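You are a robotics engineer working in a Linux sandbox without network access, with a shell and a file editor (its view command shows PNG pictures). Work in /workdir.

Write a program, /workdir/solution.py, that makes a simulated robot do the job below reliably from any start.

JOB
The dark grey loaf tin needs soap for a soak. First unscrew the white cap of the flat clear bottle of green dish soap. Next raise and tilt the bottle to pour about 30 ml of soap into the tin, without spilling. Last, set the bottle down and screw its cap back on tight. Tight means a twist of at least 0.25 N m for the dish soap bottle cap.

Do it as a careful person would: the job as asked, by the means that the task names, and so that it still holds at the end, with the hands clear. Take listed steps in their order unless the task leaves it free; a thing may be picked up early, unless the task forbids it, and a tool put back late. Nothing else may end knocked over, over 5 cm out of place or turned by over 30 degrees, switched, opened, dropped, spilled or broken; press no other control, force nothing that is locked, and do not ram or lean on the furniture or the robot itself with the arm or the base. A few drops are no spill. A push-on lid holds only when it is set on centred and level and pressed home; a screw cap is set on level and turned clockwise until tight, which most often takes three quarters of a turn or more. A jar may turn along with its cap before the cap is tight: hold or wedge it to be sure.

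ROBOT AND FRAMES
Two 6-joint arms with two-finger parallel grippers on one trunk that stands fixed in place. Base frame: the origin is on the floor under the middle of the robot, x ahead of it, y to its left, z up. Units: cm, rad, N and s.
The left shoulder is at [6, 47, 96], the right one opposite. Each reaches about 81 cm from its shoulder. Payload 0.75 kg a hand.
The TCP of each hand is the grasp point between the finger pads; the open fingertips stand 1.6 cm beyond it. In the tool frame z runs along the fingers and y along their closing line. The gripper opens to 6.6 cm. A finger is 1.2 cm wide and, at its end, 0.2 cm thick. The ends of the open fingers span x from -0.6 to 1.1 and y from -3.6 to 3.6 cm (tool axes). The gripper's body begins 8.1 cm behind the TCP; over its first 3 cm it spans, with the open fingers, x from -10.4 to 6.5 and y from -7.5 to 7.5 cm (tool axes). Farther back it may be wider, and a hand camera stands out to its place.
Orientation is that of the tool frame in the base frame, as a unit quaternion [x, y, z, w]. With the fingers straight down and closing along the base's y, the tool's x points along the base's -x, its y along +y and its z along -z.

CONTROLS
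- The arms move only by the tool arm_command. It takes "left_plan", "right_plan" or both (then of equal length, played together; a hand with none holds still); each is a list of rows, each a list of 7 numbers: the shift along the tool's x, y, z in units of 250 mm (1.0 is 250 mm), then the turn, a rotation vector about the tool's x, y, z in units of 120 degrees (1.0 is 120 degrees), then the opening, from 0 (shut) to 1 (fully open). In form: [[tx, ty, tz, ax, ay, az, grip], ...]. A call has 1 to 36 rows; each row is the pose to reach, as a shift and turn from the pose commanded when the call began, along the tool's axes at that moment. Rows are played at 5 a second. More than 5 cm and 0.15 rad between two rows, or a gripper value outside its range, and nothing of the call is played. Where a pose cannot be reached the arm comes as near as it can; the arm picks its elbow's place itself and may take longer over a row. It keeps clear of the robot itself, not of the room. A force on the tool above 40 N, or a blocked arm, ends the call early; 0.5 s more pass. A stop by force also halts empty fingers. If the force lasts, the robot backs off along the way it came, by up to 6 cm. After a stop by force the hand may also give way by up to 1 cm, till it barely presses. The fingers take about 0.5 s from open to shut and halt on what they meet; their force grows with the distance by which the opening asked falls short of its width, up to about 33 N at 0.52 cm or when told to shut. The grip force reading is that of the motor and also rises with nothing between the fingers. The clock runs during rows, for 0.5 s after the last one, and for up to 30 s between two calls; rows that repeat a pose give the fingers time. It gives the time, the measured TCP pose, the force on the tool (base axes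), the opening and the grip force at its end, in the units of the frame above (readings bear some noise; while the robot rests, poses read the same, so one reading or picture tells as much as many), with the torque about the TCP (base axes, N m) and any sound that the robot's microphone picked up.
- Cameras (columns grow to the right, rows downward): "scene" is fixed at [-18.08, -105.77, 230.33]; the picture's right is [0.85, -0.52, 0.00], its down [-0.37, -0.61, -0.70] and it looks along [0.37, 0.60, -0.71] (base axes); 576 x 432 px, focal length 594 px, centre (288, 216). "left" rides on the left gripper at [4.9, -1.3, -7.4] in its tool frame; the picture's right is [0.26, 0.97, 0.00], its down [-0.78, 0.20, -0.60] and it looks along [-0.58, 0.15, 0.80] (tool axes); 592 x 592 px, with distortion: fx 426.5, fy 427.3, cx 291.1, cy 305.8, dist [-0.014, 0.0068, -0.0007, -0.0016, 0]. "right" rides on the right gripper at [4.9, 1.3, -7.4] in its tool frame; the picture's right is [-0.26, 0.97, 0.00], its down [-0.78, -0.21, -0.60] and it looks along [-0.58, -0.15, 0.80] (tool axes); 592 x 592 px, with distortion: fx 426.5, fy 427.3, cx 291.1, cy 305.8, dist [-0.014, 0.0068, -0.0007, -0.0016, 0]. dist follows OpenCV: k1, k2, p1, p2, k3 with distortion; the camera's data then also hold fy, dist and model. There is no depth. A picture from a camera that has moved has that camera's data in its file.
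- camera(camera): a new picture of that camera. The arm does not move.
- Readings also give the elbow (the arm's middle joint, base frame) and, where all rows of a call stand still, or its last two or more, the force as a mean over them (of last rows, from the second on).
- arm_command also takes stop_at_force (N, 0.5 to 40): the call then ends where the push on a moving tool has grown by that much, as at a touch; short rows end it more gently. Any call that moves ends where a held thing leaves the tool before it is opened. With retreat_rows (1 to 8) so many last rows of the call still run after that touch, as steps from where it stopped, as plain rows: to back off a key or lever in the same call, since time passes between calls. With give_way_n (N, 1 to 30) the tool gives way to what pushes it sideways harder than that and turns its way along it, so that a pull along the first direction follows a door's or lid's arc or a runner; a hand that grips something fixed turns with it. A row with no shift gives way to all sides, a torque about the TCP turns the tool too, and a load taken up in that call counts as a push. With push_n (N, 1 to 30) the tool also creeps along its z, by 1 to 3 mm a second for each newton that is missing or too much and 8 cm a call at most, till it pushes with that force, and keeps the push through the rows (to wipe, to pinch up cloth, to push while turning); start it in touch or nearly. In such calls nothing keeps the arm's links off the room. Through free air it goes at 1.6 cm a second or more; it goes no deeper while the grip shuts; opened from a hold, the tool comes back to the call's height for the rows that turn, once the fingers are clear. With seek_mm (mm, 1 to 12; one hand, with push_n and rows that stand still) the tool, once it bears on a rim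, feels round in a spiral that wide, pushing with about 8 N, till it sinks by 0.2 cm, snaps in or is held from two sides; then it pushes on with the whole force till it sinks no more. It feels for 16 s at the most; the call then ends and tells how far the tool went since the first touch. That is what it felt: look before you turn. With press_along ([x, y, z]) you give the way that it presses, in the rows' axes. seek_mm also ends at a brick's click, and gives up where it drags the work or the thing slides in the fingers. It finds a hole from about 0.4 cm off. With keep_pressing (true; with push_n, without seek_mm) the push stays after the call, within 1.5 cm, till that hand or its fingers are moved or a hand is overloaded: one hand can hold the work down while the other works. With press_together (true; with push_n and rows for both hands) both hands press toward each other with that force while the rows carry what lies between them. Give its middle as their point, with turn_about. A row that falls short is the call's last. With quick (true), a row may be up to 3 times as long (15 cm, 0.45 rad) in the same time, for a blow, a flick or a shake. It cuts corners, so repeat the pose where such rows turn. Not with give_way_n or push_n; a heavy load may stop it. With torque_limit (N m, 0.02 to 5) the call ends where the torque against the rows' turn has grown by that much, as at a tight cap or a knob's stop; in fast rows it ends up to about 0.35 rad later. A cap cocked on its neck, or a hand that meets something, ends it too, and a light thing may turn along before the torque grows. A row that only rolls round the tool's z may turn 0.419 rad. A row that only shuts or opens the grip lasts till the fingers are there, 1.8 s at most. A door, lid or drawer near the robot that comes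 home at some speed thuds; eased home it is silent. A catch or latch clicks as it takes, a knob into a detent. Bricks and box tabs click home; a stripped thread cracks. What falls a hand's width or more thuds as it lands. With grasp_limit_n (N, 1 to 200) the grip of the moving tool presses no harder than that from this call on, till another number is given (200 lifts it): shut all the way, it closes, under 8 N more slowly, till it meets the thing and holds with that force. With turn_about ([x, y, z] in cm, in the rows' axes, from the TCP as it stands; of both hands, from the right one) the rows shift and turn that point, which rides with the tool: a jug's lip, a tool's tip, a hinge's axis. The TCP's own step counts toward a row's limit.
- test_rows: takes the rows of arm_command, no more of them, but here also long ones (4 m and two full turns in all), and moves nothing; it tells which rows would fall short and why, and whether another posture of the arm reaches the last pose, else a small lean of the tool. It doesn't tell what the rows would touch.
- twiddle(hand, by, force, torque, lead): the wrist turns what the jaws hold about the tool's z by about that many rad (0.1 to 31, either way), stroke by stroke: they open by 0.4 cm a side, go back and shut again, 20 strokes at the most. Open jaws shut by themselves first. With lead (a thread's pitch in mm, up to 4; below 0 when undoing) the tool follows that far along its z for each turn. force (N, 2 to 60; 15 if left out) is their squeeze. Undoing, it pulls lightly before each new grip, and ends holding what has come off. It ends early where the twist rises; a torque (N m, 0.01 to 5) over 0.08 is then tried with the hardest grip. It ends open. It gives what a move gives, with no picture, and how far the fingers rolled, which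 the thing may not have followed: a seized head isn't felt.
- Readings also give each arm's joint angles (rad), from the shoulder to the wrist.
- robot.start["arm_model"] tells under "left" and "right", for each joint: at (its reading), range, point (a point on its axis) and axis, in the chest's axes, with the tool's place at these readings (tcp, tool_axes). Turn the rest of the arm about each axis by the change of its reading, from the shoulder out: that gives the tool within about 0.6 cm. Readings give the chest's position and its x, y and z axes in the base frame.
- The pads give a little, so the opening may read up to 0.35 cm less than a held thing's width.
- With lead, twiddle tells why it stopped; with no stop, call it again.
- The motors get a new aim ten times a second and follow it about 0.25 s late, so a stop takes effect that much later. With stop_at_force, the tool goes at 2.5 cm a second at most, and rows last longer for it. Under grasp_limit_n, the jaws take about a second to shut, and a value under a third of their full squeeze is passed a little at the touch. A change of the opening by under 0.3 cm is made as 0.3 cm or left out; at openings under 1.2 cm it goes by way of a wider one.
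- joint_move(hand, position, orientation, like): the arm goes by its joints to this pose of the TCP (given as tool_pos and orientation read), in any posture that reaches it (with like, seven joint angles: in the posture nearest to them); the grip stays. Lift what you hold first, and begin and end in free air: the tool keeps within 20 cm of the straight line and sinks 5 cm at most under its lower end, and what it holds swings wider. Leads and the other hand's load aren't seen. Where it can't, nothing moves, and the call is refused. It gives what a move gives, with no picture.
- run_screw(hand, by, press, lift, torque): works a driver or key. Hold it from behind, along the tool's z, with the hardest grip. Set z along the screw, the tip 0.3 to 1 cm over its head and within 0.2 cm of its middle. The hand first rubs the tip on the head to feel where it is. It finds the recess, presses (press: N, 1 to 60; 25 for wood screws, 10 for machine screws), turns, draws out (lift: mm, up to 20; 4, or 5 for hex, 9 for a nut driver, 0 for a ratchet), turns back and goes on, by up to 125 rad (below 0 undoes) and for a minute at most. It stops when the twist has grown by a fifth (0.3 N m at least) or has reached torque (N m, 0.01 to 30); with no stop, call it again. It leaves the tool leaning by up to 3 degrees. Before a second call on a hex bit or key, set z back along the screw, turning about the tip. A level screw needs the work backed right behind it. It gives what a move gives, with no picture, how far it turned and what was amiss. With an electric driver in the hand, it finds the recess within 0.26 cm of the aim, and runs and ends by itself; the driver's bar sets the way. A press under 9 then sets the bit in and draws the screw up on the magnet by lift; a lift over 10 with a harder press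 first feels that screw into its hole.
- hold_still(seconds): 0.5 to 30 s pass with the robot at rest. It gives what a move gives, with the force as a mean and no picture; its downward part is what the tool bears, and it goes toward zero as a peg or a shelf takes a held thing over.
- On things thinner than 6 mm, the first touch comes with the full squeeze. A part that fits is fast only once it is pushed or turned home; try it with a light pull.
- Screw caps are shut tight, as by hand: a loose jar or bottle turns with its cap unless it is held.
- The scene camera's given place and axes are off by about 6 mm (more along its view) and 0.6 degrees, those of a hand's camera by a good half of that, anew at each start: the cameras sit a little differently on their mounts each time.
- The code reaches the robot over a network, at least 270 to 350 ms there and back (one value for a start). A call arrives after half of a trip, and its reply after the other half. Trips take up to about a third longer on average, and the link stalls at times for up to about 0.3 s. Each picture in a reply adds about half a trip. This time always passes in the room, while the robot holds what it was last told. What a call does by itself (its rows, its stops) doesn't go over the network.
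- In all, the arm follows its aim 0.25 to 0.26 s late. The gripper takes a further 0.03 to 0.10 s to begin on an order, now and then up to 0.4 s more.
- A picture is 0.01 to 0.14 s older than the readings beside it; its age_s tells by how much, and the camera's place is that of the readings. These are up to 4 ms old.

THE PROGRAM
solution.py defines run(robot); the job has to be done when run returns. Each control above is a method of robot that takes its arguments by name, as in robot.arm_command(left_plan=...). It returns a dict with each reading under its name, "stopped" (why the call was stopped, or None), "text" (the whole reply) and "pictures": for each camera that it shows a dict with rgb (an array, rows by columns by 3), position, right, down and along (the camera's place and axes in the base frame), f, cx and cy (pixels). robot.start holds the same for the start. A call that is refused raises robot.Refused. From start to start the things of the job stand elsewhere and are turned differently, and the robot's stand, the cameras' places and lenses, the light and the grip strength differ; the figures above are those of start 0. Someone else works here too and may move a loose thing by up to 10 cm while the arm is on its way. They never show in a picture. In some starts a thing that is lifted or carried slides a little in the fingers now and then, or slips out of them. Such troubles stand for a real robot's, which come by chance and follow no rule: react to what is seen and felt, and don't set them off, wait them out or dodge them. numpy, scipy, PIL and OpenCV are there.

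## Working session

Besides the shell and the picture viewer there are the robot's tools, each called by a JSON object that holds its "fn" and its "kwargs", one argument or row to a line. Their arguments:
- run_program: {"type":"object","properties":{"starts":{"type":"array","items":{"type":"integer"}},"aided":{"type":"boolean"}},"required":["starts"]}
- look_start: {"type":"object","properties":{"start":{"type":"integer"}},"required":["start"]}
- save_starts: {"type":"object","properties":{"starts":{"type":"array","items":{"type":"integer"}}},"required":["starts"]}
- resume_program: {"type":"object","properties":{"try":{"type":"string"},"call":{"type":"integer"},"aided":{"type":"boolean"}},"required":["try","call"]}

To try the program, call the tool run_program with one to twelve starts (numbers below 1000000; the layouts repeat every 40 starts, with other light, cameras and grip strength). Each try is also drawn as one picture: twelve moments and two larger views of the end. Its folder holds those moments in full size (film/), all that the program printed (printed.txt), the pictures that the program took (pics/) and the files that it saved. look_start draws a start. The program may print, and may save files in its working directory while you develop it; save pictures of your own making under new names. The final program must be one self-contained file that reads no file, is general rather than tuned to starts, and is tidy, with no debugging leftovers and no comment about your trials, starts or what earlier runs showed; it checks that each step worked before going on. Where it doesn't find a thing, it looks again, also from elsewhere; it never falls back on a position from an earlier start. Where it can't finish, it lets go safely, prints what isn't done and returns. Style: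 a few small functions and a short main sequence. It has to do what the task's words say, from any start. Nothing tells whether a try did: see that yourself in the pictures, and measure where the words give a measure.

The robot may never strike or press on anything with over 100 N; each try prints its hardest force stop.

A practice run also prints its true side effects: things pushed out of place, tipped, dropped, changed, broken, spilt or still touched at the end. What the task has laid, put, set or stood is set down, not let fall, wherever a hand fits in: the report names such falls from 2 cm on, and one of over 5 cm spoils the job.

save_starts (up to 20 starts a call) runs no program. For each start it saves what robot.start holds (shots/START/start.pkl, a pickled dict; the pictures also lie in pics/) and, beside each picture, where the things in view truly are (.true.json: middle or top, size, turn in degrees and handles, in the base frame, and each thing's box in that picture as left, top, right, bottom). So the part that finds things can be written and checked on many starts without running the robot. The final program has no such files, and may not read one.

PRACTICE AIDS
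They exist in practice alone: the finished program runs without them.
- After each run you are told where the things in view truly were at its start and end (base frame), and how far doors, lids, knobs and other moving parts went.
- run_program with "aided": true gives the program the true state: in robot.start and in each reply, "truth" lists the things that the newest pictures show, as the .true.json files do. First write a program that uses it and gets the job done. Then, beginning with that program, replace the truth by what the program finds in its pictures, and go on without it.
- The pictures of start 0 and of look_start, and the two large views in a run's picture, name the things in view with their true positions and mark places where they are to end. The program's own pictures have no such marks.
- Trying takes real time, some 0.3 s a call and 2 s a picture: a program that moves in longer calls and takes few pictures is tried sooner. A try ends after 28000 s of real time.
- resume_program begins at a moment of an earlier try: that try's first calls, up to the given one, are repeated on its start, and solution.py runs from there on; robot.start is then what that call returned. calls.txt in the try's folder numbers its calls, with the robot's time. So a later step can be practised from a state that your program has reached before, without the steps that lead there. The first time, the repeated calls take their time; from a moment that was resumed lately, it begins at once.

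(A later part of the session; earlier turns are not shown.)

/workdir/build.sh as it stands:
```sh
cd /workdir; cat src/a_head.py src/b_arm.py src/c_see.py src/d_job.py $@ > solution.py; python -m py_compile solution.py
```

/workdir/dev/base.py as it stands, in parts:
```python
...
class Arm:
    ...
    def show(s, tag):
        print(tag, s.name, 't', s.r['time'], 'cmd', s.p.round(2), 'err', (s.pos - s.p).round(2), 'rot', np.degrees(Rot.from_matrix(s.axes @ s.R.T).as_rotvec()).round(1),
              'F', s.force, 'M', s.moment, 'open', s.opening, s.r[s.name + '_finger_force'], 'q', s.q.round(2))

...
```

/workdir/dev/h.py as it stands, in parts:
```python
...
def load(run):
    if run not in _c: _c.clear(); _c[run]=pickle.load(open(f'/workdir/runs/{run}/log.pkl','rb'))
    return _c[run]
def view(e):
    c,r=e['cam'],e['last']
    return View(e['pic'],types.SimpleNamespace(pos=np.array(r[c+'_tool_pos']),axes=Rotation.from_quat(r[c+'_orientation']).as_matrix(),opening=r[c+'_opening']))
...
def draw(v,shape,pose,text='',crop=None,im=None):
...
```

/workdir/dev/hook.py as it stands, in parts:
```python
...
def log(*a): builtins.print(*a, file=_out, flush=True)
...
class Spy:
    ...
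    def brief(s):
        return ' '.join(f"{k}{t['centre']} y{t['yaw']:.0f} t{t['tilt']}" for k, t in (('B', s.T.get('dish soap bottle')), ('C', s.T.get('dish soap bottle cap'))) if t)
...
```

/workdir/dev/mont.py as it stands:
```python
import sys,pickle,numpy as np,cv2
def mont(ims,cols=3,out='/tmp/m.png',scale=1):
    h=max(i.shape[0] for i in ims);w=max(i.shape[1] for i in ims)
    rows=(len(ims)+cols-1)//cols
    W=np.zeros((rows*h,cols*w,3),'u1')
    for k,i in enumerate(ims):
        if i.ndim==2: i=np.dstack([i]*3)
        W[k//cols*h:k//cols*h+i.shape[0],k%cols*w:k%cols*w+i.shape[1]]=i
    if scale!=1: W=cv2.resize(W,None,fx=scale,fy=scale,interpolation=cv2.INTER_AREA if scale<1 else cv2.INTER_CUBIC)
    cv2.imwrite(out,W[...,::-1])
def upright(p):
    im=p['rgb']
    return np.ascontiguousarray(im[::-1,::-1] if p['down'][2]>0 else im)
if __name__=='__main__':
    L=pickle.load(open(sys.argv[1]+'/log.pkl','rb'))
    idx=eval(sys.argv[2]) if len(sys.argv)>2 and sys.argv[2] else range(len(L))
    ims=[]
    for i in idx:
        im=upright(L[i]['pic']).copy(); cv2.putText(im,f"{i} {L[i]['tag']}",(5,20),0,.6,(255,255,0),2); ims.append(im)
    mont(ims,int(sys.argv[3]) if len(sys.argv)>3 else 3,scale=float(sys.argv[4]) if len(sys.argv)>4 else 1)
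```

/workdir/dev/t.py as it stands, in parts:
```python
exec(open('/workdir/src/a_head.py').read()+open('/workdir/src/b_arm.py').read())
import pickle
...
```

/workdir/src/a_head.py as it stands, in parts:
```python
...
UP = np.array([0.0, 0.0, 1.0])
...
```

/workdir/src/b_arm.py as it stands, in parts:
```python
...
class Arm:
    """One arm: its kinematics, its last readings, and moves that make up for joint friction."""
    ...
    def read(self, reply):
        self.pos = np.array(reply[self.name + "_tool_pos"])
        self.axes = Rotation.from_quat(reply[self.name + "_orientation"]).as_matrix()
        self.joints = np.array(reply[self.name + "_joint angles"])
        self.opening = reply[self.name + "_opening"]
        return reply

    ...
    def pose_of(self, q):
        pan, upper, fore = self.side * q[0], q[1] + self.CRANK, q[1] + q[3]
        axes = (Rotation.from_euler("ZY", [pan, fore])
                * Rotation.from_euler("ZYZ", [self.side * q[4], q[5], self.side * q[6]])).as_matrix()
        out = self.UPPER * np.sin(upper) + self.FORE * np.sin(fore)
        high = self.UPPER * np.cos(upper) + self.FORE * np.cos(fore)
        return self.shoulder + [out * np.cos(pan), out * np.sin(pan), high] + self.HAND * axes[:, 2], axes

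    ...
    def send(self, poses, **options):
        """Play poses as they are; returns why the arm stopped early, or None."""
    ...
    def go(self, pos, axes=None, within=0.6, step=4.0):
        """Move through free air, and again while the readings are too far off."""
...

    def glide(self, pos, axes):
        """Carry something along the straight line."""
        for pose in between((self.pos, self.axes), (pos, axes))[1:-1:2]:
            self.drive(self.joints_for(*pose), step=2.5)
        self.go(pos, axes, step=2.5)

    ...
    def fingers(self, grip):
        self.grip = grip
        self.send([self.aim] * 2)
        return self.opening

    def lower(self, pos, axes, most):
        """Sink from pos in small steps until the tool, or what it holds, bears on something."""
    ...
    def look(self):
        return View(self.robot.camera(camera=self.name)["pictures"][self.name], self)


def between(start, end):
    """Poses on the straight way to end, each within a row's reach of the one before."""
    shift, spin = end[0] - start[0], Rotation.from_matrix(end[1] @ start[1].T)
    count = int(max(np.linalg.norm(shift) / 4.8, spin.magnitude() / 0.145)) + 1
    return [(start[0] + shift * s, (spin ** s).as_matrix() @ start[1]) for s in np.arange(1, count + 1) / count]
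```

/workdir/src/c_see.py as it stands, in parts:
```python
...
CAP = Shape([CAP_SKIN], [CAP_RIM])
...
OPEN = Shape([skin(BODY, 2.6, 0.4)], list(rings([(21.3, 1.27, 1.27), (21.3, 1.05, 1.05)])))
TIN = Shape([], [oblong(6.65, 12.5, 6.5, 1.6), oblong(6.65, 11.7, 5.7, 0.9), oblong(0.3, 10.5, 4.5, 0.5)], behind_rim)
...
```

View /workdir/runs/013_start3/film.png

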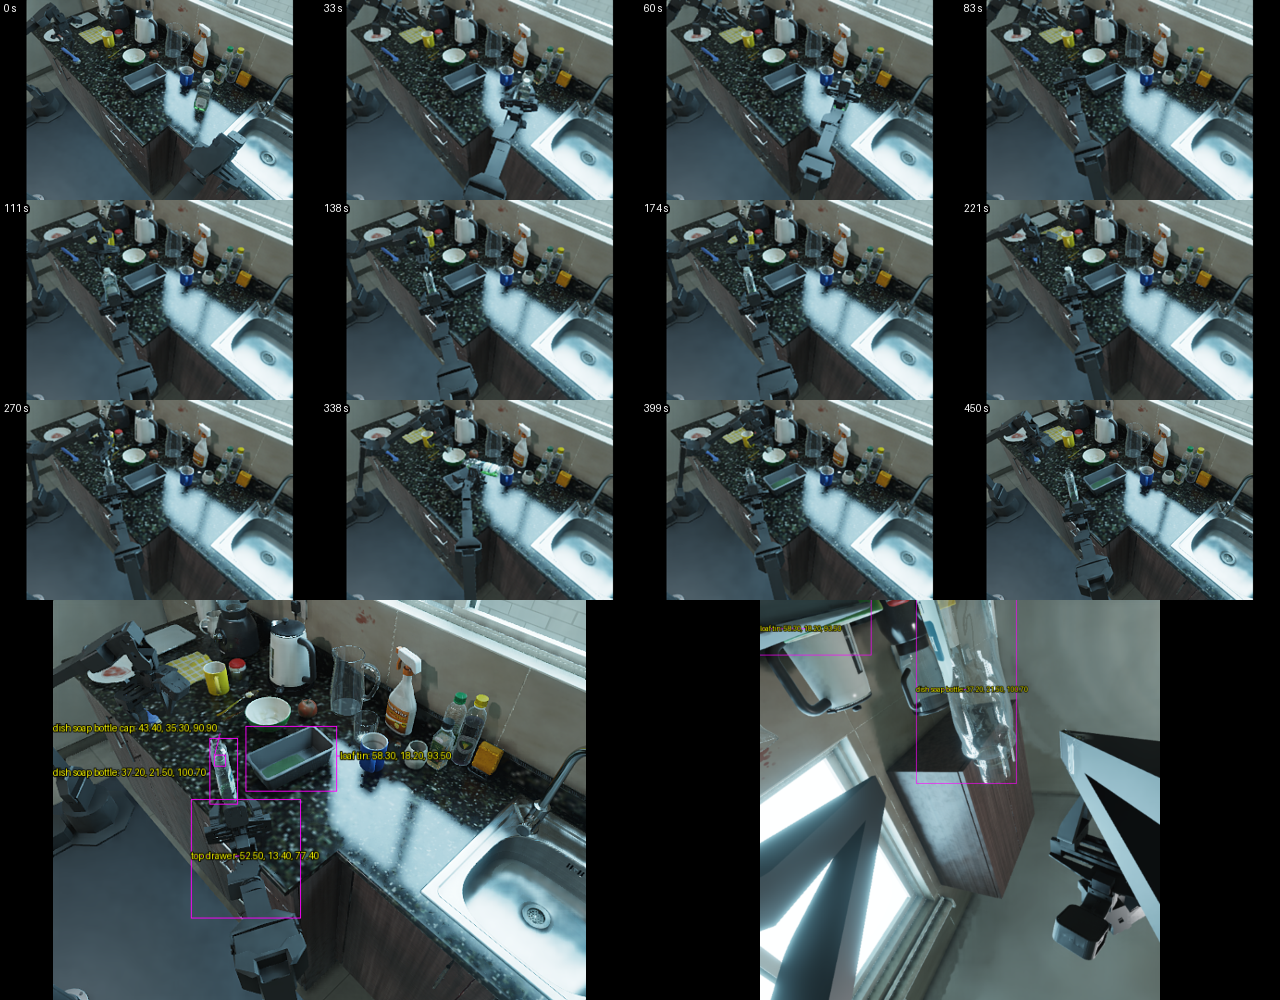

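```bash
cd /workdir && cat > dev/show.sh <<'E'
# show.sh RUN PATTERN [after]
grep -E -A${3:-0} "$2" runs/$1/out.txt | grep -v '^--' | sed 's/ q\[[^]]*\]//; s/  */ /g; s/\[ /[/g; s/, /,/g; s/np.float64//g' | cut -c1-170
E
for s in 1 24; do sh dev/show.sh 013_start$s "screw_on|FIT (CAP|OPEN)|goal|turned|poured|soap [1-9]"; done; grep -h FIT runs/013_start{1,24}/out.txt | sed 's/  */ /g'
```

```text
tilt 98.5 soap 23.148
tilt 99.26133333333334 soap 33.336
poured 33.336
140 357s l go<screw_on [28.98 26.27 118.72] o2.9 F[11. -11. 12.] Mz-0.01 B[34.8,21.1,101.1] y66 t0 C[29.1,26.9,118.0] y180 t1 
141 359s l go<screw_on [32.7 23.02 114.65] o2.9 F[-5. 4. -0.] Mz0.05 B[34.8,21.1,101.2] y66 t0 C[32.8,23.6,113.9] y-180 t1 
142 PIC25 left screw_on
 FIT CAP 0.75 [32.89 23.08 92.86 0. -1.01 -3.42] err[0.09 -0.52 -0.24] yaw0
 FIT OPEN 0.45 [34.98 20.26 89.93 64.74 1.33 0.82] err[0.18 -0.84 -0.57] yaw-1
goal [34.79 20.2 111.72] seat [34.77 20.91 111.68]
143 361s l go<screw_on [34.85 20.54 114.27] o2.9 F[-14. 13. -16.] Mz0.02 B[34.8,21.1,101.3] y66 t0 C[34.9,21.1,113.6] y-180 t1 
144 363s l go<screw_on [34.88 20.35 114.67] o2.9 F[-13. 12. -14.] Mz0.03 B[34.8,21.1,101.3] y66 t0 C[34.9,20.9,114.0] y-180 t1 
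145 364s l go<screw_on [35.04 20.31 113.62] o2.9 F[15. -15. 14.] Mz0.06 B[34.8,21.1,101.4] y66 t0 C[35.1,20.9,112.9] y-180 t1 
146 365s l go<screw_on [34.92 20.39 113.6 ] o2.9 F[15. -15. 16.] Mz0.04 B[34.7,21.2,101.3] y66 t0 C[35.0,21.0,112.9] y-180 t1 
147 367s l go<screw_on [34.91 20.43 113.55] o2.9 F[-4. 3. 2.] Mz0.02 B[34.7,21.2,101.3] y66 t0 C[35.0,21.0,112.8] y-180 t1 
148 368s l go<screw_on [35. 20.37 113.57] o2.9 F[-12. 11. -10.] Mz0.02 B[34.7,21.2,101.3] y66 t0 C[35.0,21.0,112.9] y-180 t1 
149 369s l lower<screw_on [34.87 20.43 113.57] o2.9 F[14. -12. 19.] Mz-0.05 B[34.7,21.2,101.3] y66 t1 C[34.9,21.0,112.9] y-180 t1 
150 370s l lower<screw_on [34.9 20.43 113.26] o2.9 F[9. -8. 24.] Mz-0.01 B[34.7,21.1,101.0] y66 t1 C[35.0,21.0,112.6] y-180 t1 
151 372s l lower<screw_on [34.92 20.41 112.93] o2.9 F[10. -10. 26.] Mz0.02 B[34.7,21.1,100.7] y66 t1 C[35.0,21.0,112.3] y-180 t1 
152 373s l lower<screw_on [34.9 20.42 112.94] o2.88 F[10. -10. 32.] Mz0.05 B[34.7,21.1,100.7] y66 t1 C[35.0,21.0,112.3] y-180 t1 
153 379s l roll<screw_on [34.65 20.48 113.01] o2.88 F[2. -3. 25.] Mz0.06 B[35.7,20.7,100.8] y65 t5 C[35.0,20.6,112.3] y11 t3 
154 384s l roll<screw_on [35.12 20.43 111.84] o2.88 F[9. -8. 17.] Mz0.08 B[34.9,21.0,100.7] y66 t1 C[35.1,20.9,111.1] y-140 t1 
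turned 5.596 None
155 385s l fingers<screw_on [35.03 20.47 111.6 ] o5.29 F[0. -0. 5.] Mz-0.01 B[34.9,21.1,100.8] y66 t1 C[35.0,20.8,111.2] y-141 t1 
156 388s l roll<screw_on [34.99 20.38 111.4 ] o5.29 F[-3. 2. 1.] Mz-0.02 B[34.9,21.1,101.0] y66 t2 C[35.0,20.8,111.4] y-141 t2 
157 390s l fingers<screw_on [34.99 20.37 111.4 ] o2.88 F[-2. 3. 2.] Mz-0.03 B[34.9,21.1,101.1] y66 t1 C[35.0,20.9,111.5] y-141 t1 
158 394s l roll<screw_on [35.09 20.43 111.17] o2.88 F[7. -6. 13.] Mz0.08 B[35.3,20.9,101.0] y66 t1 C[35.5,20.7,111.2] y60 t1 
turned 8.378 None
159 396s l fingers<screw_on [35.07 20.43 111.13] o5.28 F[3. -2. 6.] Mz0.03 B[35.0,21.0,101.1] y66 t2 C[35.1,20.8,111.3] y60 t2 
160 398s l roll<screw_on [35.04 20.38 111. ] o5.28 F[-2. 2. -1.] Mz-0.02 B[35.0,21.1,101.3] y66 t2 C[35.1,20.8,111.5] y60 t2 
161 400s l fingers<screw_on [35.03 20.4 111.04] o2.79 F[1. 2. 3.] Mz-0.07 B[34.9,21.1,101.2] y66 t2 C[35.1,20.8,111.4] y60 t2 
162 401s l roll<screw_on [35.07 20.38 111.04] o2.79 F[-3. 2. -5.] Mz-0.14 B[35.0,21.0,101.2] y66 t2 C[35.2,20.8,111.4] y56 t2 stopped in row 3 (left hand): the torque gre
turned 8.456 stopped in row 3 (left hand): the torque grew by the amount asked; the commanded pose is now the measured one
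163 403s l fingers<screw_on [35.07 20.38 111.04] o5.28 F[-3. 2. -3.] Mz0.01 B[35.0,21.0,101.2] y66 t1 C[35.1,20.8,111.4] y57 t1 
tilt 91.0 soap 8.016
tilt 93.44266666666667 soap 28.752
poured 32.556
147 390s l go<screw_on [25.55 23.75 119.02] o2.87 F[10. -9. 10.] Mz-0.12 B[30.6,16.7,100.9] y-112 t3 C[25.2,23.4,117.9] y7 t3 
148 391s l go<screw_on [28.67 20.13 115.01] o2.87 F[0. -2. 7.] Mz0.05 B[30.6,16.7,100.9] y-112 t3 C[28.4,19.8,113.8] y8 t3 
149 PIC25 left screw_on
 FIT CAP 0.76 [29.02 20.11 93.35 0. -0.38 -3.82] err[0.62 0.31 0.35] yaw-8
 FIT OPEN 0.47 [30.38 17.2 90.58 70.29 0.52 -1.46] err[-0.22 0.5 0.38] yaw2
goal [30.03 17.21 112.25] seat [30.44 17.72 112.06]
150 394s l go<screw_on [30.13 17.44 115.28] o2.87 F[-9. 12. -13.] Mz-0.09 B[30.6,16.7,101.0] y-112 t3 C[29.8,17.1,114.1] y8 t3 
151 396s l go<screw_on [30.32 17.41 113.85] o2.87 F[10. -15. 10.] Mz0.1 B[30.6,16.7,101.0] y-112 t3 C[30.0,17.1,112.7] y8 t3 
152 397s l go<screw_on [30.42 17.37 114.21] o2.87 F[-1. 1. -9.] Mz-0.03 B[30.6,16.7,101.0] y-112 t3 C[30.2,17.0,113.1] y8 t4 
153 398s l go<screw_on [30.17 17.39 114.07] o2.87 F[10. -13. 9.] Mz0.03 B[30.6,16.7,101.1] y-112 t3 C[29.9,17.1,112.9] y8 t3 
154 400s l go<screw_on [30.18 17.4 114.02] o2.87 F[10. -13. 11.] Mz0.08 B[30.6,16.7,101.1] y-112 t3 C[29.9,17.1,112.9] y8 t3 
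155 401s l lower<screw_on [30.13 17.5 113.81] o2.87 F[10. -14. 12.] Mz0.04 B[30.6,16.7,101.1] y-112 t4 C[29.8,17.1,112.6] y8 t4 
156 402s l lower<screw_on [30.17 17.4 113.58] o2.87 F[2. -0. 11.] Mz-0.02 B[30.6,16.6,100.9] y-112 t3 C[29.9,17.1,112.4] y8 t4 
157 404s l lower<screw_on [30.21 17.31 113.44] o2.87 F[8. -7. 22.] Mz-0.04 B[30.6,16.5,100.7] y-112 t3 C[30.0,17.0,112.3] y8 t4 
158 405s l lower<screw_on [30.19 17.32 113.43] o2.87 F[7. -9. 24.] Mz0.01 B[30.6,16.5,100.7] y-112 t3 C[29.9,17.0,112.3] y8 t4 
159 410s l roll<screw_on [30.2 17.29 112.39] o2.87 F[-3. 4. -0.] Mz0.01 B[30.6,16.6,101.0] y-112 t3 C[30.0,16.8,111.2] y-161 t4 
160 414s l roll<screw_on [30.24 17.26 112.23] o2.87 F[8. -10. 16.] Mz0.15 B[30.5,16.6,100.9] y-112 t4 C[29.9,16.9,111.1] y47 t4 
turned 5.599 None
161 416s l fingers<screw_on [30.22 17.25 112.16] o5.25 F[2. -3. 6.] Mz0.0 B[30.5,16.6,101.0] y-112 t3 C[30.0,16.8,111.1] y47 t3 
162 418s l roll<screw_on [30.23 17.32 112.05] o5.25 F[-3. 6. -4.] Mz-0.02 B[30.5,16.6,101.1] y-112 t3 C[30.0,16.8,111.2] y47 t3 
163 420s l fingers<screw_on [30.2 17.31 112.07] o2.87 F[-5. 8. -1.] Mz-0.05 B[30.5,16.6,101.2] y-112 t3 C[30.0,16.8,111.3] y47 t3 
164 422s l roll<screw_on [30.21 17.33 112.07] o2.87 F[-2. 6. -7.] Mz-0.59 B[30.5,16.6,101.2] y-112 t3 C[30.0,16.8,111.3] y28 t3 stopped in row 3 (left hand): the torque g
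turned 5.939 stopped in row 3 (left hand): the torque grew by the amount asked; the commanded pose is now the measured one
165 424s l fingers<screw_on [30.21 17.33 112.09] o5.28 F[-3. 4. -6.] Mz-0.07 B[30.5,16.6,101.1] y-112 t3 C[30.0,16.8,111.2] y28 t3 
 FIT TIN 0.79 [ 54.56 13.33 90.45 -83.18 0.25 -0.06] err[ 1.46 -0.77 0.45] yaw-1
 FIT BOTTLE 0.71 [47.04 -8.22 90.52 41.89 -2.65 -3.32] err[-1.26 -0.42 0.52] yaw-0
 FIT BOTTLE 0.72 [47.49 -7.84 89.85 48.45 -2.47 -4.21] err[-0.81 -0.04 -0.15] yaw6
 FIT BOTTLE 0.71 [47.52 -7.73 89.96 49.42 -2.47 -4.02] err[-0.78 0.07 -0.04] yaw7
 FIT BOTTLE 0.54 [34.84 20.6 89.95 63.9 -2.04 1.49] err[ 0.04 -0.6 -0.05] yaw-2
 FIT BOTTLE 0.60 [34.44 20.52 89.81 61.58 -0.13 -0.86] err[-0.36 -0.68 -0.19] yaw-4
 FIT BOTTLE 0.56 [34.73 21.35 89.77 70.05 -2.67 -1.15] err[-0.07 0.15 -0.23] yaw4
 FIT BOTTLE 0.78 [ 33.92 20.64 89.69 249.2 -0.37 -5.39] err[-0.88 -0.56 -0.31] yaw3
 FIT BOTTLE 0.75 [34.04 21.04 89.71 67.15 -0.94 -5.48] err[-0.76 -0.16 -0.29] yaw1
 FIT BOTTLE 0.55 [33.67 20.88 89.61 60.39 -1.74 -0.91] err[-1.13 -0.22 -0.39] yaw-6
 FIT BOTTLE 0.54 [34.2 20.99 89.67 65.07 -1.43 -1.13] err[-0.6 -0.11 -0.33] yaw-1
 FIT BOTTLE 0.53 [35.04 20.86 89.83 59.98 -1.32 0.33] err[ 0.24 -0.24 -0.17] yaw-6
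 FIT TIN 0.72 [ 53.58 13.1 90.54 -83.57 -0.14 0.85] err[ 0.48 -1. 0.54] yaw-2
 FIT CAP 0.75 [32.89 23.08 92.86 0. -1.01 -3.42] err[ 0.09 -0.52 -0.24] yaw0
 FIT OPEN 0.45 [34.98 20.26 89.93 64.74 1.33 0.82] err[ 0.18 -0.84 -0.57] yaw-1
 FIT TIN 0.79 [51.43 13.05 90.05 0.92 1.05 1.21] err[1.23 0.15 0.05] yaw-1
 FIT BOTTLE 0.62 [ 56.46 -14.22 90.06 131.19 1.79 1.34] err[-1.14 -0.12 0.06] yaw0
 FIT BOTTLE 0.63 [ 57.27 -15.51 89.99 132.66 2.85 1.43] err[-0.33 -1.41 -0.01] yaw2
 FIT BOTTLE 0.68 [ 57.63 -15.29 90.15 128.96 2.22 1.51] err[ 0.03 -1.19 0.15] yaw-2
 FIT BOTTLE 0.60 [ 30.15 17.45 90.4 166.38 -0.4 -1.35] err[-0.45 0.65 0.4 ] yaw-1
 FIT BOTTLE 0.58 [ 31.02 16.83 90.29 167.34 1.2 0.13] err[0.42 0.03 0.29] yaw0
 FIT BOTTLE 0.60 [ 30.99 17.38 90.38 167.28 -0.37 1.02] err[0.39 0.58 0.38] yaw0
 FIT BOTTLE 0.59 [ 32.35 16.48 89.61 243.68 0.98 2.02] err[ 1.05 0.08 -0.39] yaw-4
 FIT BOTTLE 0.57 [ 31.69 16.41 90.46 244.23 1.66 -0.04] err[0.39 0.01 0.46] yaw-4
 FIT BOTTLE 0.56 [ 31.62 17.04 90.47 242.2 0.41 0.68] err[0.32 0.64 0.47] yaw-6
 FIT BOTTLE 0.75 [31.58 14.51 90.33 64.19 1.27 2.2 ] err[ 0.28 -1.89 0.33] yaw-4
 FIT BOTTLE 0.73 [ 31.87 15.12 90.18 245.96 1.01 2.24] err[ 0.57 -1.28 0.18] yaw-2
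 FIT BOTTLE 0.59 [ 29.53 17.73 89.61 246.11 -1.24 -3.51] err[-0.57 0.63 -0.39] yaw-1
 FIT BOTTLE 0.55 [ 30.18 17.43 90.21 245.66 -1.04 -3.24] err[0.08 0.33 0.21] yaw-1
 FIT BOTTLE 0.54 [ 30.62 17.73 90.39 246.63 -0.92 -2.16] err[0.42 0.53 0.39] yaw-0
 FIT TIN 0.76 [51.08 13.31 90.15 0.71 -0. 1.7 ] err[0.88 0.41 0.15] yaw-1
 FIT CAP 0.76 [29.02 20.11 93.35 0. -0.38 -3.82] err[0.62 0.31 0.35] yaw-8
 FIT OPEN 0.47 [30.38 17.2 90.58 70.29 0.52 -1.46] err[-0.22 0.5 0.38] yaw2
```

```bash
cd /workdir && cat > /tmp/a.py <<'E'
exec(open('/workdir/dev/h.py').read())
ims=[]
for s in (1,3,24):
    L=load(f'013_start{s}')
    e=[e for e in L if 'watch' in e['tag']][-1]; ims.append(draw(view(e),TIN,e['fits'][-1][1],f'{s}'))
    e=[e for e in L if 'floor' in e['tag']][-1]; ims.append((255*(view(e).rgb/255)**.7).astype('u1')[::-1,::-1])
    e=L[-1]; v=view(e); im=draw(v,CAP,e['fits'][0][1]); 
    ims.append(draw(v,OPEN,e['fits'][1][1],im=np.ascontiguousarray(im[::-1,::-1]) if v.axes[1,2]>0 else im))
mont(ims,3)
E
python /tmp/a.py
```

```text
(no output)
```

View /tmp/m.png

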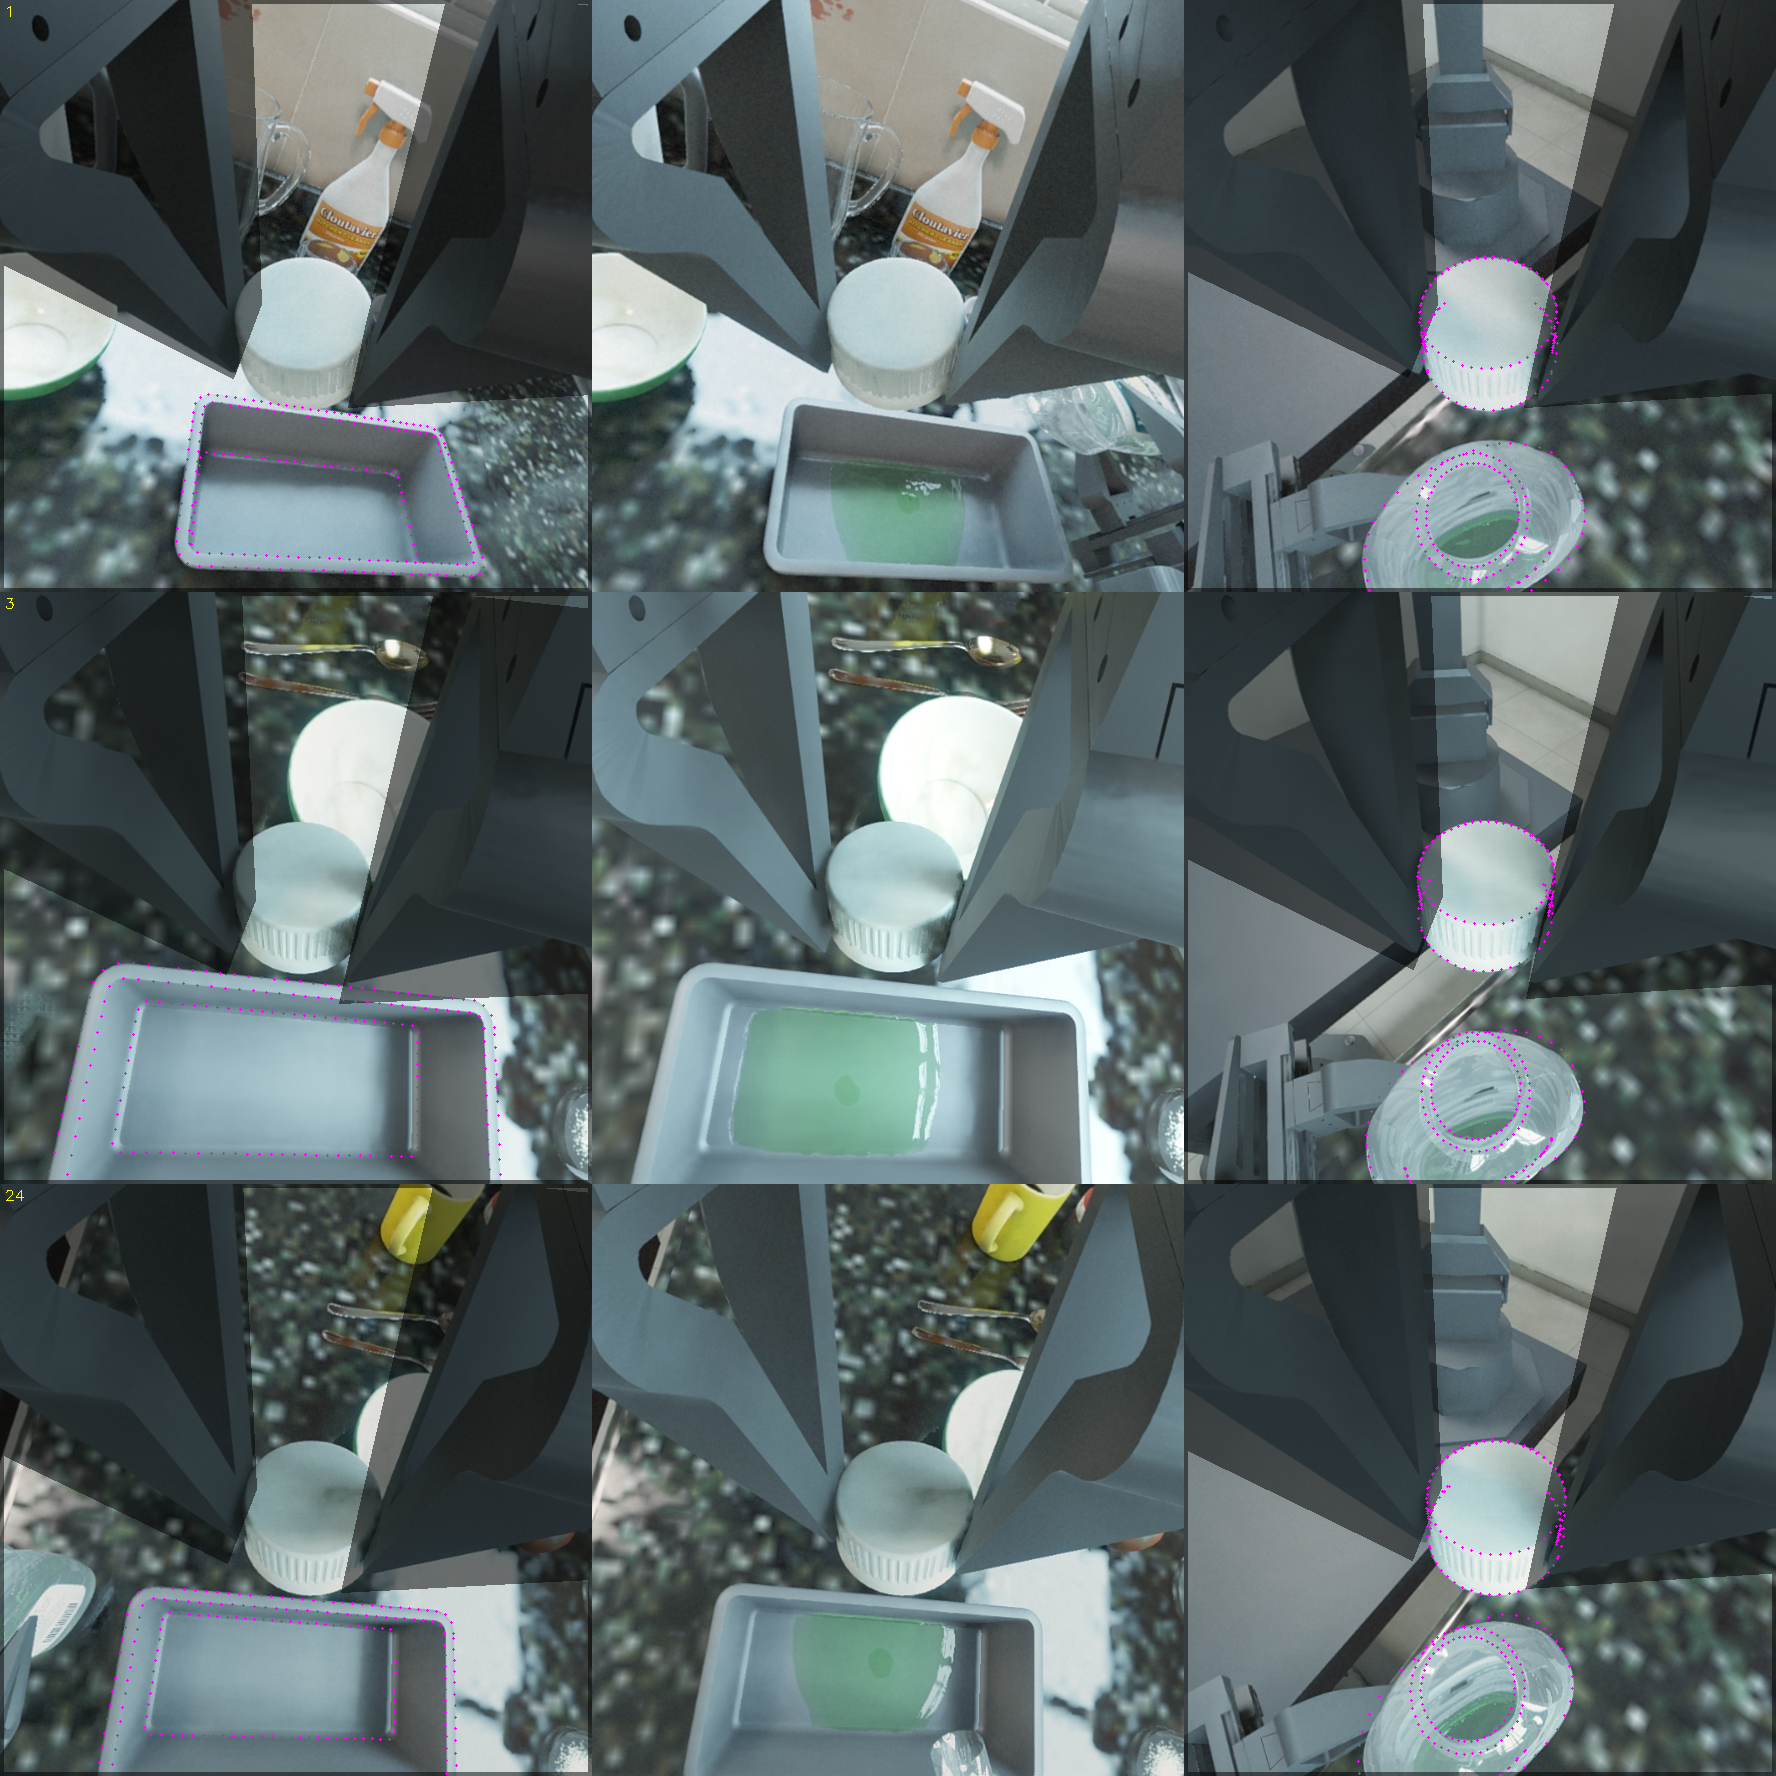

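```bash
cd /workdir && ls -l --time-style=full-iso runs/013_start3/pics | awk '{print $7,$9}' | grep png | sed -n '1,40p' | cut -c1-8,19- | tr '\n' ' '; python - <<'E'
p='/workdir/src/b_arm.py'; s=open(p).read()
s=s.replace('''    def glide(self,''','''    def rest(self, press=0.0):
        """Take the strain off the joints, which would creep under it; bear down by press instead."""
        pos, axes = self.pose_of(self.joints - self.lag.mean(axis=0))
        self.send(between(self.aim, (pos - press * UP, axes)))

    def glide(self,''')
open(p,'w').write(s)
E
cat > dev/e10.py <<'E'
def run(robot):
    T = robot.T; left, right = Arm(robot, 'left'), Arm(robot, 'right'); right.grip = left.grip = 0
    right.lower(right.pos, right.axes, 2); right.rest(0.6)
    axes = left.axes
    def neck():
        b = T['dish soap bottle']; return np.array(b['centre'])
    left.look()
    goal = left.pos + (neck() + [0, 0, 10.1]) - T['dish soap bottle cap']['centre']; log('goal', goal)
    for d in [(0, 0), (.1, 0), (.2, 0), (.3, 0), (-.1, 0), (-.2, 0), (-.3, 0), (0, .1), (0, .2), (0, .3), (0, -.1), (0, -.2), (0, -.3)]:
        left.go(goal + [*d, 2.6], axes, 0.5); left.go(goal + [*d, 2.1], axes, 0.15, step=1)
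        p = left.pos - goal
        left.send([left.aim] * 6, push_n=2); left.aim = (left.pos, left.axes)
        log('TAP', d, p, left.pos - goal, robot.brief(), robot.last['left_mean force'] if 'left_mean force' in robot.last else '')
E
sh build.sh dev/e10.py dev/hook.py
```

```text
00:00:00 000_left.png 00:00:00 000_right.png 00:00:00 000_scene.png 00:00:00 004_left.png 00:00:00 008_right.png 00:00:00 011_right.png 00:00:00 014_right.png 00:00:00 047_left.png 00:00:00 050_left.png 00:00:00 054_left.png 00:00:00 069_left.png 00:00:00 072_left.png 00:00:00 075_left.png 00:00:00 079_right.png 00:00:00 081_right.png 00:00:00 092_left.png 00:00:00 094_left.png 00:00:00 097_left.png 00:00:00 117_left.png 00:00:00 126_left.png 00:00:00 129_left.png 00:00:00 132_left.png 00:00:00 136_left.png 00:00:00 139_left.png 00:00:00 142_left.png 00:00:00 145_left.png 00:00:00 149_left.png 00:00:00 152_left.png 00:00:00 155_left.png 00:00:00 159_left.png 00:00:00 162_left.png 00:00:00 165_left.png 00:00:00 187_left.png 
```

{"fn": "resume_program", "kwargs": {
  "try": "013_start1",
  "call": 141,
  "aided": true
}}

```text
start 1: the program ran to its end; ended at 463 s after 74 calls; force stops 0; side effects: dish soap is still touched; dish soap/cap is still touched; picture: runs/014_start1/film.png
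truly, at the start (base frame, cm): dish soap bottle middle [48.3, -7.8, 100.7], turned 42.0 degrees; loaf tin middle [53.1, 14.1, 93.5], turned -82.0 degrees; porridge bowl middle [60.5, 43.5, 93.4], turned -90.0 degrees; dish brush middle [32.0, 80.0, 92.0], turned -90.0 degrees; used fork middle [60.0, 56.0, 91.1], turned -6.0 degrees; dish soap bottle cap middle [48.3, -7.8, 110.8], turned 42.0 degrees; greasy spoon middle [60.0, 61.0, 90.9], turned 3.0 degrees; mug of coffee middle [59.0, 71.5, 94.7], turned -120.0 degrees
truly, at the end (base frame, cm): dish soap bottle middle [35.0, 20.8, 102.7], turned 66.0 degrees; loaf tin middle [53.1, 14.1, 93.5], turned -81.0 degrees; dish soap bottle cap middle [34.7, 20.8, 114.2], turned -180.0 degrees; top drawer middle [47.5, 18.4, 77.4], slid to 0.0 (shut 0.0, open 42.0); porridge bowl middle [60.5, 43.5, 93.4], turned -90.0 degrees; used mug middle [71.0, 6.5, 94.7], turned -140.0 degrees; second drawer middle [47.4, 18.4, 60.9], slid to 0.0 (shut 0.0, open 42.0)
truly, parts that move: top drawer slides from 0 (shut) to 420 (open) mm: 0 at the start, 0 to 0 on the way, 0 at the end; second drawer slides from 0 (shut) to 420 (open) mm: 0 at the start, 0 to 0 on the way, 0 at the end
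```

```bash
cd /workdir; sh dev/show.sh 014_start1 "TAP|goal|Error|rest"
```

```text
3 362s r rest [34.12 21.14 100.9 ] o3.86 F[-2. -2. -9.] Mz-0.03 B[34.8,21.1,101.9] y66 t2 C[32.8,23.6,113.9] y-180 t1 
goal [34.69 20.54 112.75]
TAP (0,0) [-0.04 0.01 2.2 ] [-0.02 -0.02 1.74] B[34.9,21.1,102.2] y66 t3 C[34.8,21.1,113.8] y-180 t1 [6.94,-5.18,13.36]
TAP (0.1,0) [0. 0.08 2.06] [0.22 0.06 2. ] B[35.1,21.0,102.5] y66 t3 C[35.0,21.2,114.0] y-180 t1 [0.65,-2.2,9.47]
TAP (0.2,0) [0.14 -0.02 2.22] [0.21 -0.21 2.09] B[35.1,21.0,102.6] y66 t4 C[35.0,20.9,114.1] y180 t1 [-0.52,1.27,8.07]
TAP (0.3,0) [0.24 0.04 2.07] [0.17 0.08 1.85] B[35.0,21.0,102.4] y66 t4 C[34.9,21.2,113.9] y180 t0 [-0.1,0.28,10.27]
TAP (-0.1,0) [-0.02 0. 2.13] [-0.05 0.01 2.16] B[34.9,21.0,102.7] y66 t5 C[34.7,21.2,114.2] y-180 t1 [14.15,-11.92,16.42]
TAP (-0.2,0) [-0.17 0.05 2.32] [-0.13 -0.17 2.18] B[35.1,20.9,102.7] y66 t6 C[34.6,21.0,114.2] y-180 t1 [-0.19,1.2,8.16]
TAP (-0.3,0) [-0.29 0.03 1.98] [-0.52 0.25 2.07] B[34.7,21.0,102.5] y67 t8 C[34.3,21.4,114.1] y-180 t1 [11.14,-11.4,12.79]
TAP (0,0.1) [0.01 0.05 2.16] [0. 0.03 2.06] B[34.8,20.9,102.6] y66 t9 C[34.7,21.1,114.1] y180 t1 [8.4,-6.67,17.72]
TAP (0,0.2) [-0.07 0.12 2.19] [0.11 0.03 2.09] B[35.1,20.8,102.6] y66 t10 C[34.9,21.2,114.1] y180 t2 [1.89,-3.05,11.19]
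TAP (0,0.3) [-0.09 0.29 2.2 ] [-0.12 0.28 2.19] B[34.9,20.9,102.7] y66 t11 C[34.6,21.4,114.2] y180 t2 [9.39,-7.09,12.93]
TAP (0,-0.1) [0.08 -0.13 2.12] [0.11 -0.1 1.99] B[34.9,20.9,102.5] y66 t11 C[34.8,21.0,114.1] y-180 t1 [4.49,-6.88,15.08]
TAP (0,-0.2) [0.02 -0.19 2.22] [0.03 -0.41 2.06] B[35.1,20.7,102.6] y66 t14 C[34.8,20.7,114.1] y180 t2 [0.63,-0.8,10.22]
TAP (0,-0.3) [0. -0.41 2.19] [-0.01 -0.37 2.18] B[35.0,20.8,102.7] y66 t14 C[34.7,20.8,114.2] y-180 t1 [10.11,-11.82,14.15]
```

```bash
cd /workdir; head -12 runs/014_start1/out.txt | cut -c1-200; grep -E "set_down|hold_bottle" runs/013_start1/out.txt | cut -c1-170 | tail -24; sed -n 135,141p runs/013_start1/calls.txt | cut -c1-200
```

```text
1 360s r lower [ 33.99  21.17 100.35] o3.86 q[ 1.19  0.84  1.15  0.03 -0.45 -0.13] F[ 4.  7. -4.] Mz0.04 B[34.7, 21.2, 101.3] y66 t1 C[32.8, 23.6, 113.9] y-180 t1  
2 361s r lower [ 34.15  21.1  100.61] o3.86 q[ 1.18  0.84  1.15  0.01 -0.46 -0.12] F[ 4. 14. -1.] Mz-0.03 B[34.8, 21.1, 101.6] y66 t1 C[32.8, 23.6, 113.9] y-180 t1  
3 362s r rest [ 34.12  21.14 100.9 ] o3.86 q[ 1.18  0.84  1.15  0.01 -0.47 -0.12] F[-2. -2. -9.] Mz-0.03 B[34.8, 21.1, 101.9] y66 t2 C[32.8, 23.6, 113.9] y-180 t1  
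4 PIC0 left 
goal [ 34.69  20.54 112.75]
5 364s l go [ 34.82  20.51 115.7 ] o2.9 q[0.74 0.15 1.05 0.01 1.9  2.8 ] F[-13.  13. -16.] Mz0.01 B[34.8, 21.1, 102.2] y66 t2 C[34.9, 21.1, 115.0] y-180 t1  
6 366s l go [ 34.75  20.5  115.35] o2.9 q[0.74 0.14 1.08 0.   1.87 2.8 ] F[ 16. -14.  14.] Mz-0.03 B[34.8, 21.1, 102.3] y66 t2 C[34.8, 21.1, 114.6] y-180 t2  
7 367s l go [ 34.65  20.55 114.95] o2.9 q[0.74 0.14 1.09 0.01 1.88 2.8 ] F[-0.  1.  4.] Mz-0.04 B[34.9, 21.1, 102.4] y66 t2 C[34.7, 21.1, 114.2] y180 t1  
8 369s l  [ 34.67  20.52 114.49] o2.9 q[0.74 0.14 1.1  0.   1.87 2.8 ] F[10. -9. 19.] Mz0.0 B[34.9, 21.1, 102.2] y66 t3 C[34.8, 21.1, 113.8] y-180 t1  
TAP (0, 0) [-0.04  0.01  2.2 ] [-0.02 -0.02  1.74] B[34.9, 21.1, 102.2] y66 t3 C[34.8, 21.1, 113.8] y-180 t1 [6.94, -5.18, 13.36]
9 370s l go [ 34.61  20.6  115.07] o2.9 q[0.74 0.15 1.07 0.   1.9  2.8 ] F[-14.  11. -17.] Mz-0.04 B[34.9, 21.1, 102.3] y66 t3 C[34.6, 21.2, 114.4] y-180 t0  
10 372s l go [ 34.71  20.6  114.61] o2.9 q[0.74 0.15 1.09 0.01 1.89 2.81] F[ 5. -5. 17.] Mz-0.03 B[34.9, 21.1, 102.4] y66 t3 C[34.8, 21.2, 113.9] y-180 t1  
50 159s r go<hold_bottle [ 31.04  13.7  113.7 ] o6.57 q[ 1.18  0.39  1.46  0.04 -0.3  -0.12] F[ 7. 21. -0.] Mz-0.03 B[34.8, 21.2, 100.7] y66 t0 C[34.8, 21.2, 110.8] y66 t
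51 161s r go<hold_bottle [ 31.    13.65 113.67] o6.57 q[ 1.18  0.39  1.46  0.04 -0.3  -0.14] F[ 8. 20. -0.] Mz-0.03 B[34.8, 21.2, 100.7] y66 t0 C[34.8, 21.2, 110.8] y66 t
52 163s r go<hold_bottle [31.56 14.6  99.51] o6.57 q[ 1.18  0.63  1.57  0.02 -0.65 -0.13] F[2. 3. 5.] Mz-0.04 B[34.8, 21.2, 100.7] y66 t0 C[34.8, 21.2, 110.8] y66 t0  
53 166s r go<hold_bottle [ 34.25  21.1  100.01] o6.57 q[ 1.18  0.84  1.15  0.02 -0.44 -0.13] F[ -9. -24.   2.] Mz0.02 B[34.8, 21.2, 100.7] y66 t0 C[34.8, 21.2, 110.8] y66
54 167s r go<hold_bottle [34.1  21.09 99.61] o6.57 q[ 1.18  0.84  1.15  0.01 -0.44 -0.11] F[2. 6. 6.] Mz0.03 B[34.8, 21.2, 100.7] y66 t0 C[34.8, 21.2, 110.8] y66 t0  
55 168s r fingers<hold_bottle [34.09 21.08 99.63] o3.88 q[ 1.18  0.84  1.16  0.02 -0.45 -0.13] F[3. 6. 5.] Mz0.06 B[34.8, 21.2, 100.7] y66 t0 C[34.8, 21.1, 110.8] y66 t0 
122 325s r go<hold_high<set_down [ 31.04  13.93 117.34] o3.86 q[ 1.18  0.38  1.15 -0.03  0.32  0.02] F[ 9. 24.  5.] Mz-0.03 B[31.8, 14.1, 118.2] y67 t19 C[44.1, 25.8, 122
123 328s r go<set_down [ 34.08  20.97 107.31] o3.86 q[ 1.18  0.73  1.08  0.04 -0.25 -0.14] F[-10. -23.  -0.] Mz-0.03 B[34.8, 21.0, 108.4] y66 t2 C[44.1, 25.8, 122.7] y51 
124 330s r go<set_down [ 34.15  21.09 103.16] o3.86 q[ 1.18  0.79  1.13  0.01 -0.39 -0.12] F[2. 6. 6.] Mz-0.03 B[34.9, 21.2, 104.2] y66 t0 C[44.1, 25.8, 122.7] y51 t23  
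125 331s r go<set_down [ 34.14  21.08 102.38] o3.86 q[ 1.18  0.8   1.13  0.01 -0.37 -0.11] F[-1. -2.  3.] Mz-0.04 B[34.9, 21.2, 103.4] y67 t1 C[44.1, 25.8, 122.7] y51 t23
126 332s r lower<set_down [ 34.1   20.98 101.99] o3.86 q[ 1.18  0.8   1.15  0.01 -0.39 -0.12] F[3. 6. 5.] Mz0.03 B[34.8, 21.1, 103.1] y67 t1 C[44.1, 25.8, 122.7] y51 t23 
127 334s r lower<set_down [ 34.11  20.97 102.05] o3.86 q[ 1.18  0.8   1.15  0.01 -0.39 -0.12] F[ -8. -22.   1.] Mz0.03 B[34.8, 21.1, 103.1] y66 t1 C[44.1, 25.8, 122.7] y5
128 335s r lower<set_down [ 34.13  21.04 101.72] o3.86 q[ 1.18  0.81  1.14  0.01 -0.4  -0.12] F[ -8. -21.   3.] Mz0.0 B[34.9, 21.1, 102.8] y66 t1 C[44.1, 25.8, 122.7] y51
129 336s r lower<set_down [ 34.13  20.94 101.04] o3.86 q[ 1.18  0.81  1.15  0.02 -0.41 -0.12] F[2. 3. 5.] Mz0.03 B[34.9, 21.1, 102.1] y66 t1 C[44.1, 25.8, 122.7] y51 t23 
130 337s r lower<set_down [ 34.17  21.01 100.96] o3.86 q[ 1.18  0.82  1.15  0.02 -0.41 -0.13] F[ -9. -22.   2.] Mz0.05 B[34.9, 21.1, 102.0] y66 t1 C[44.1, 25.8, 122.7] y5
131 339s r lower<set_down [ 34.2   21.03 100.39] o3.86 q[ 1.18  0.83  1.15  0.02 -0.43 -0.13] F[4. 5. 6.] Mz0.05 B[34.9, 21.1, 101.5] y66 t1 C[44.1, 25.8, 122.7] y51 t23 
132 340s r lower<set_down [ 34.17  21.01 100.  ] o3.86 q[ 1.18  0.83  1.15  0.03 -0.43 -0.14] F[2. 4. 4.] Mz0.06 B[34.9, 21.1, 101.1] y66 t1 C[44.1, 25.8, 122.7] y51 t23 
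133 341s r lower<set_down [34.1  21.05 99.66] o3.86 q[ 1.18  0.84  1.16  0.03 -0.44 -0.13] F[-2. -5.  5.] Mz0.02 B[34.8, 21.2, 100.7] y66 t1 C[44.1, 25.8, 122.7] y51 t23 
134 342s r lower<set_down [34.1  21.05 99.64] o3.86 q[ 1.18  0.84  1.16  0.03 -0.45 -0.13] F[-1. -0.  5.] Mz-0.01 B[34.8, 21.2, 100.7] y66 t1 C[44.1, 25.8, 122.7] y51 t23
135 344s r lower<set_down [34.1  21.05 99.63] o3.86 q[ 1.18  0.84  1.16  0.03 -0.46 -0.13] F[-0. -0.  7.] Mz-0.03 B[34.8, 21.2, 100.7] y66 t0 C[44.1, 25.8, 122.7] y51 t23
136 345s r lower<set_down [34.1  21.01 99.6 ] o3.86 q[ 1.18  0.84  1.16  0.03 -0.47 -0.13] F[3. 6. 7.] Mz-0.01 B[34.8, 21.1, 100.7] y66 t0 C[44.1, 25.8, 122.7] y51 t23  
137 346s r fingers<set_down [33.98 21.08 98.98] o6.57 q[ 1.18  0.85  1.16  0.   -0.47 -0.11] F[-0.  1.  4.] Mz-0.06 B[34.8, 21.1, 100.7] y66 t0 C[44.1, 25.8, 122.7] y51 t
138 348s r go<set_down [34.1  21.11 99.64] o6.57 q[ 1.18  0.84  1.15  0.02 -0.45 -0.13] F[ 2.  4. -9.] Mz-0.04 B[34.8, 21.1, 100.7] y66 t0 C[44.1, 25.8, 122.7] y51 t23  
139 350s r fingers<set_down [34.1  21.14 99.76] o3.86 q[ 1.18  0.84  1.15  0.02 -0.45 -0.12] F[ 3.  6. -3.] Mz-0.03 B[34.8, 21.1, 100.7] y66 t0 C[44.1, 25.8, 122.7] y51 t
135 343.6 s arm_command
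136 344.8 s arm_command
137 346.3 s arm_command
138 347.7 s arm_command
139 349.6 s arm_command
140 356.9 s arm_command
141 358.6 s arm_command
```

```bash
cd /workdir && cat > dev/e11.py <<'E'
def sync(arm, pos, axes):
    arm.read(arm.robot.joint_move(hand=arm.name, position=list(map(float, pos)), orientation=list(map(float, Rotation.from_matrix(axes).as_quat())), like=list(map(float, arm.joints)))); arm.aim = (np.array(pos), axes)
def run(robot):
    T = robot.T; left, right = Arm(robot, 'left'), Arm(robot, 'right'); right.grip = left.grip = 0
    p, R = right.pos - .7 * UP, right.axes
    sync(right, p + .3 * UP, R); right.fingers(1); right.go(p + .15 * UP, R, .3); right.fingers(0); right.rest(0.6)
    axes = left.axes; sync(left, left.pos + .8 * UP, axes)
    left.go(left.pos - .3 * UP, axes); left.look()
    goal = left.pos + (np.array(T['dish soap bottle']['centre']) + [0, 0, 10.1]) - T['dish soap bottle cap']['centre']; log('goal', goal)
    for d in [(0, 0), (.15, 0), (.3, 0), (-.15, 0), (-.3, 0), (0, .15), (0, .3), (0, -.15), (0, -.3)]:
        left.go(goal + [*d, 2.7], axes, 0.5); left.go(goal + [*d, 2.0], axes, 0.15, step=1)
        p = left.pos - goal; keep = left.aim
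        left.send([left.aim] * 8, push_n=2)
        log('TAP', d, p, left.pos - goal, robot.brief(), robot.last.get('left_mean force'))
        if d == (0, 0): log(robot.last['text'])
        sync(left, keep[0] + 1.5 * UP, keep[1])
E
sh build.sh dev/e11.py dev/hook.py
```

```text
(no output)
```

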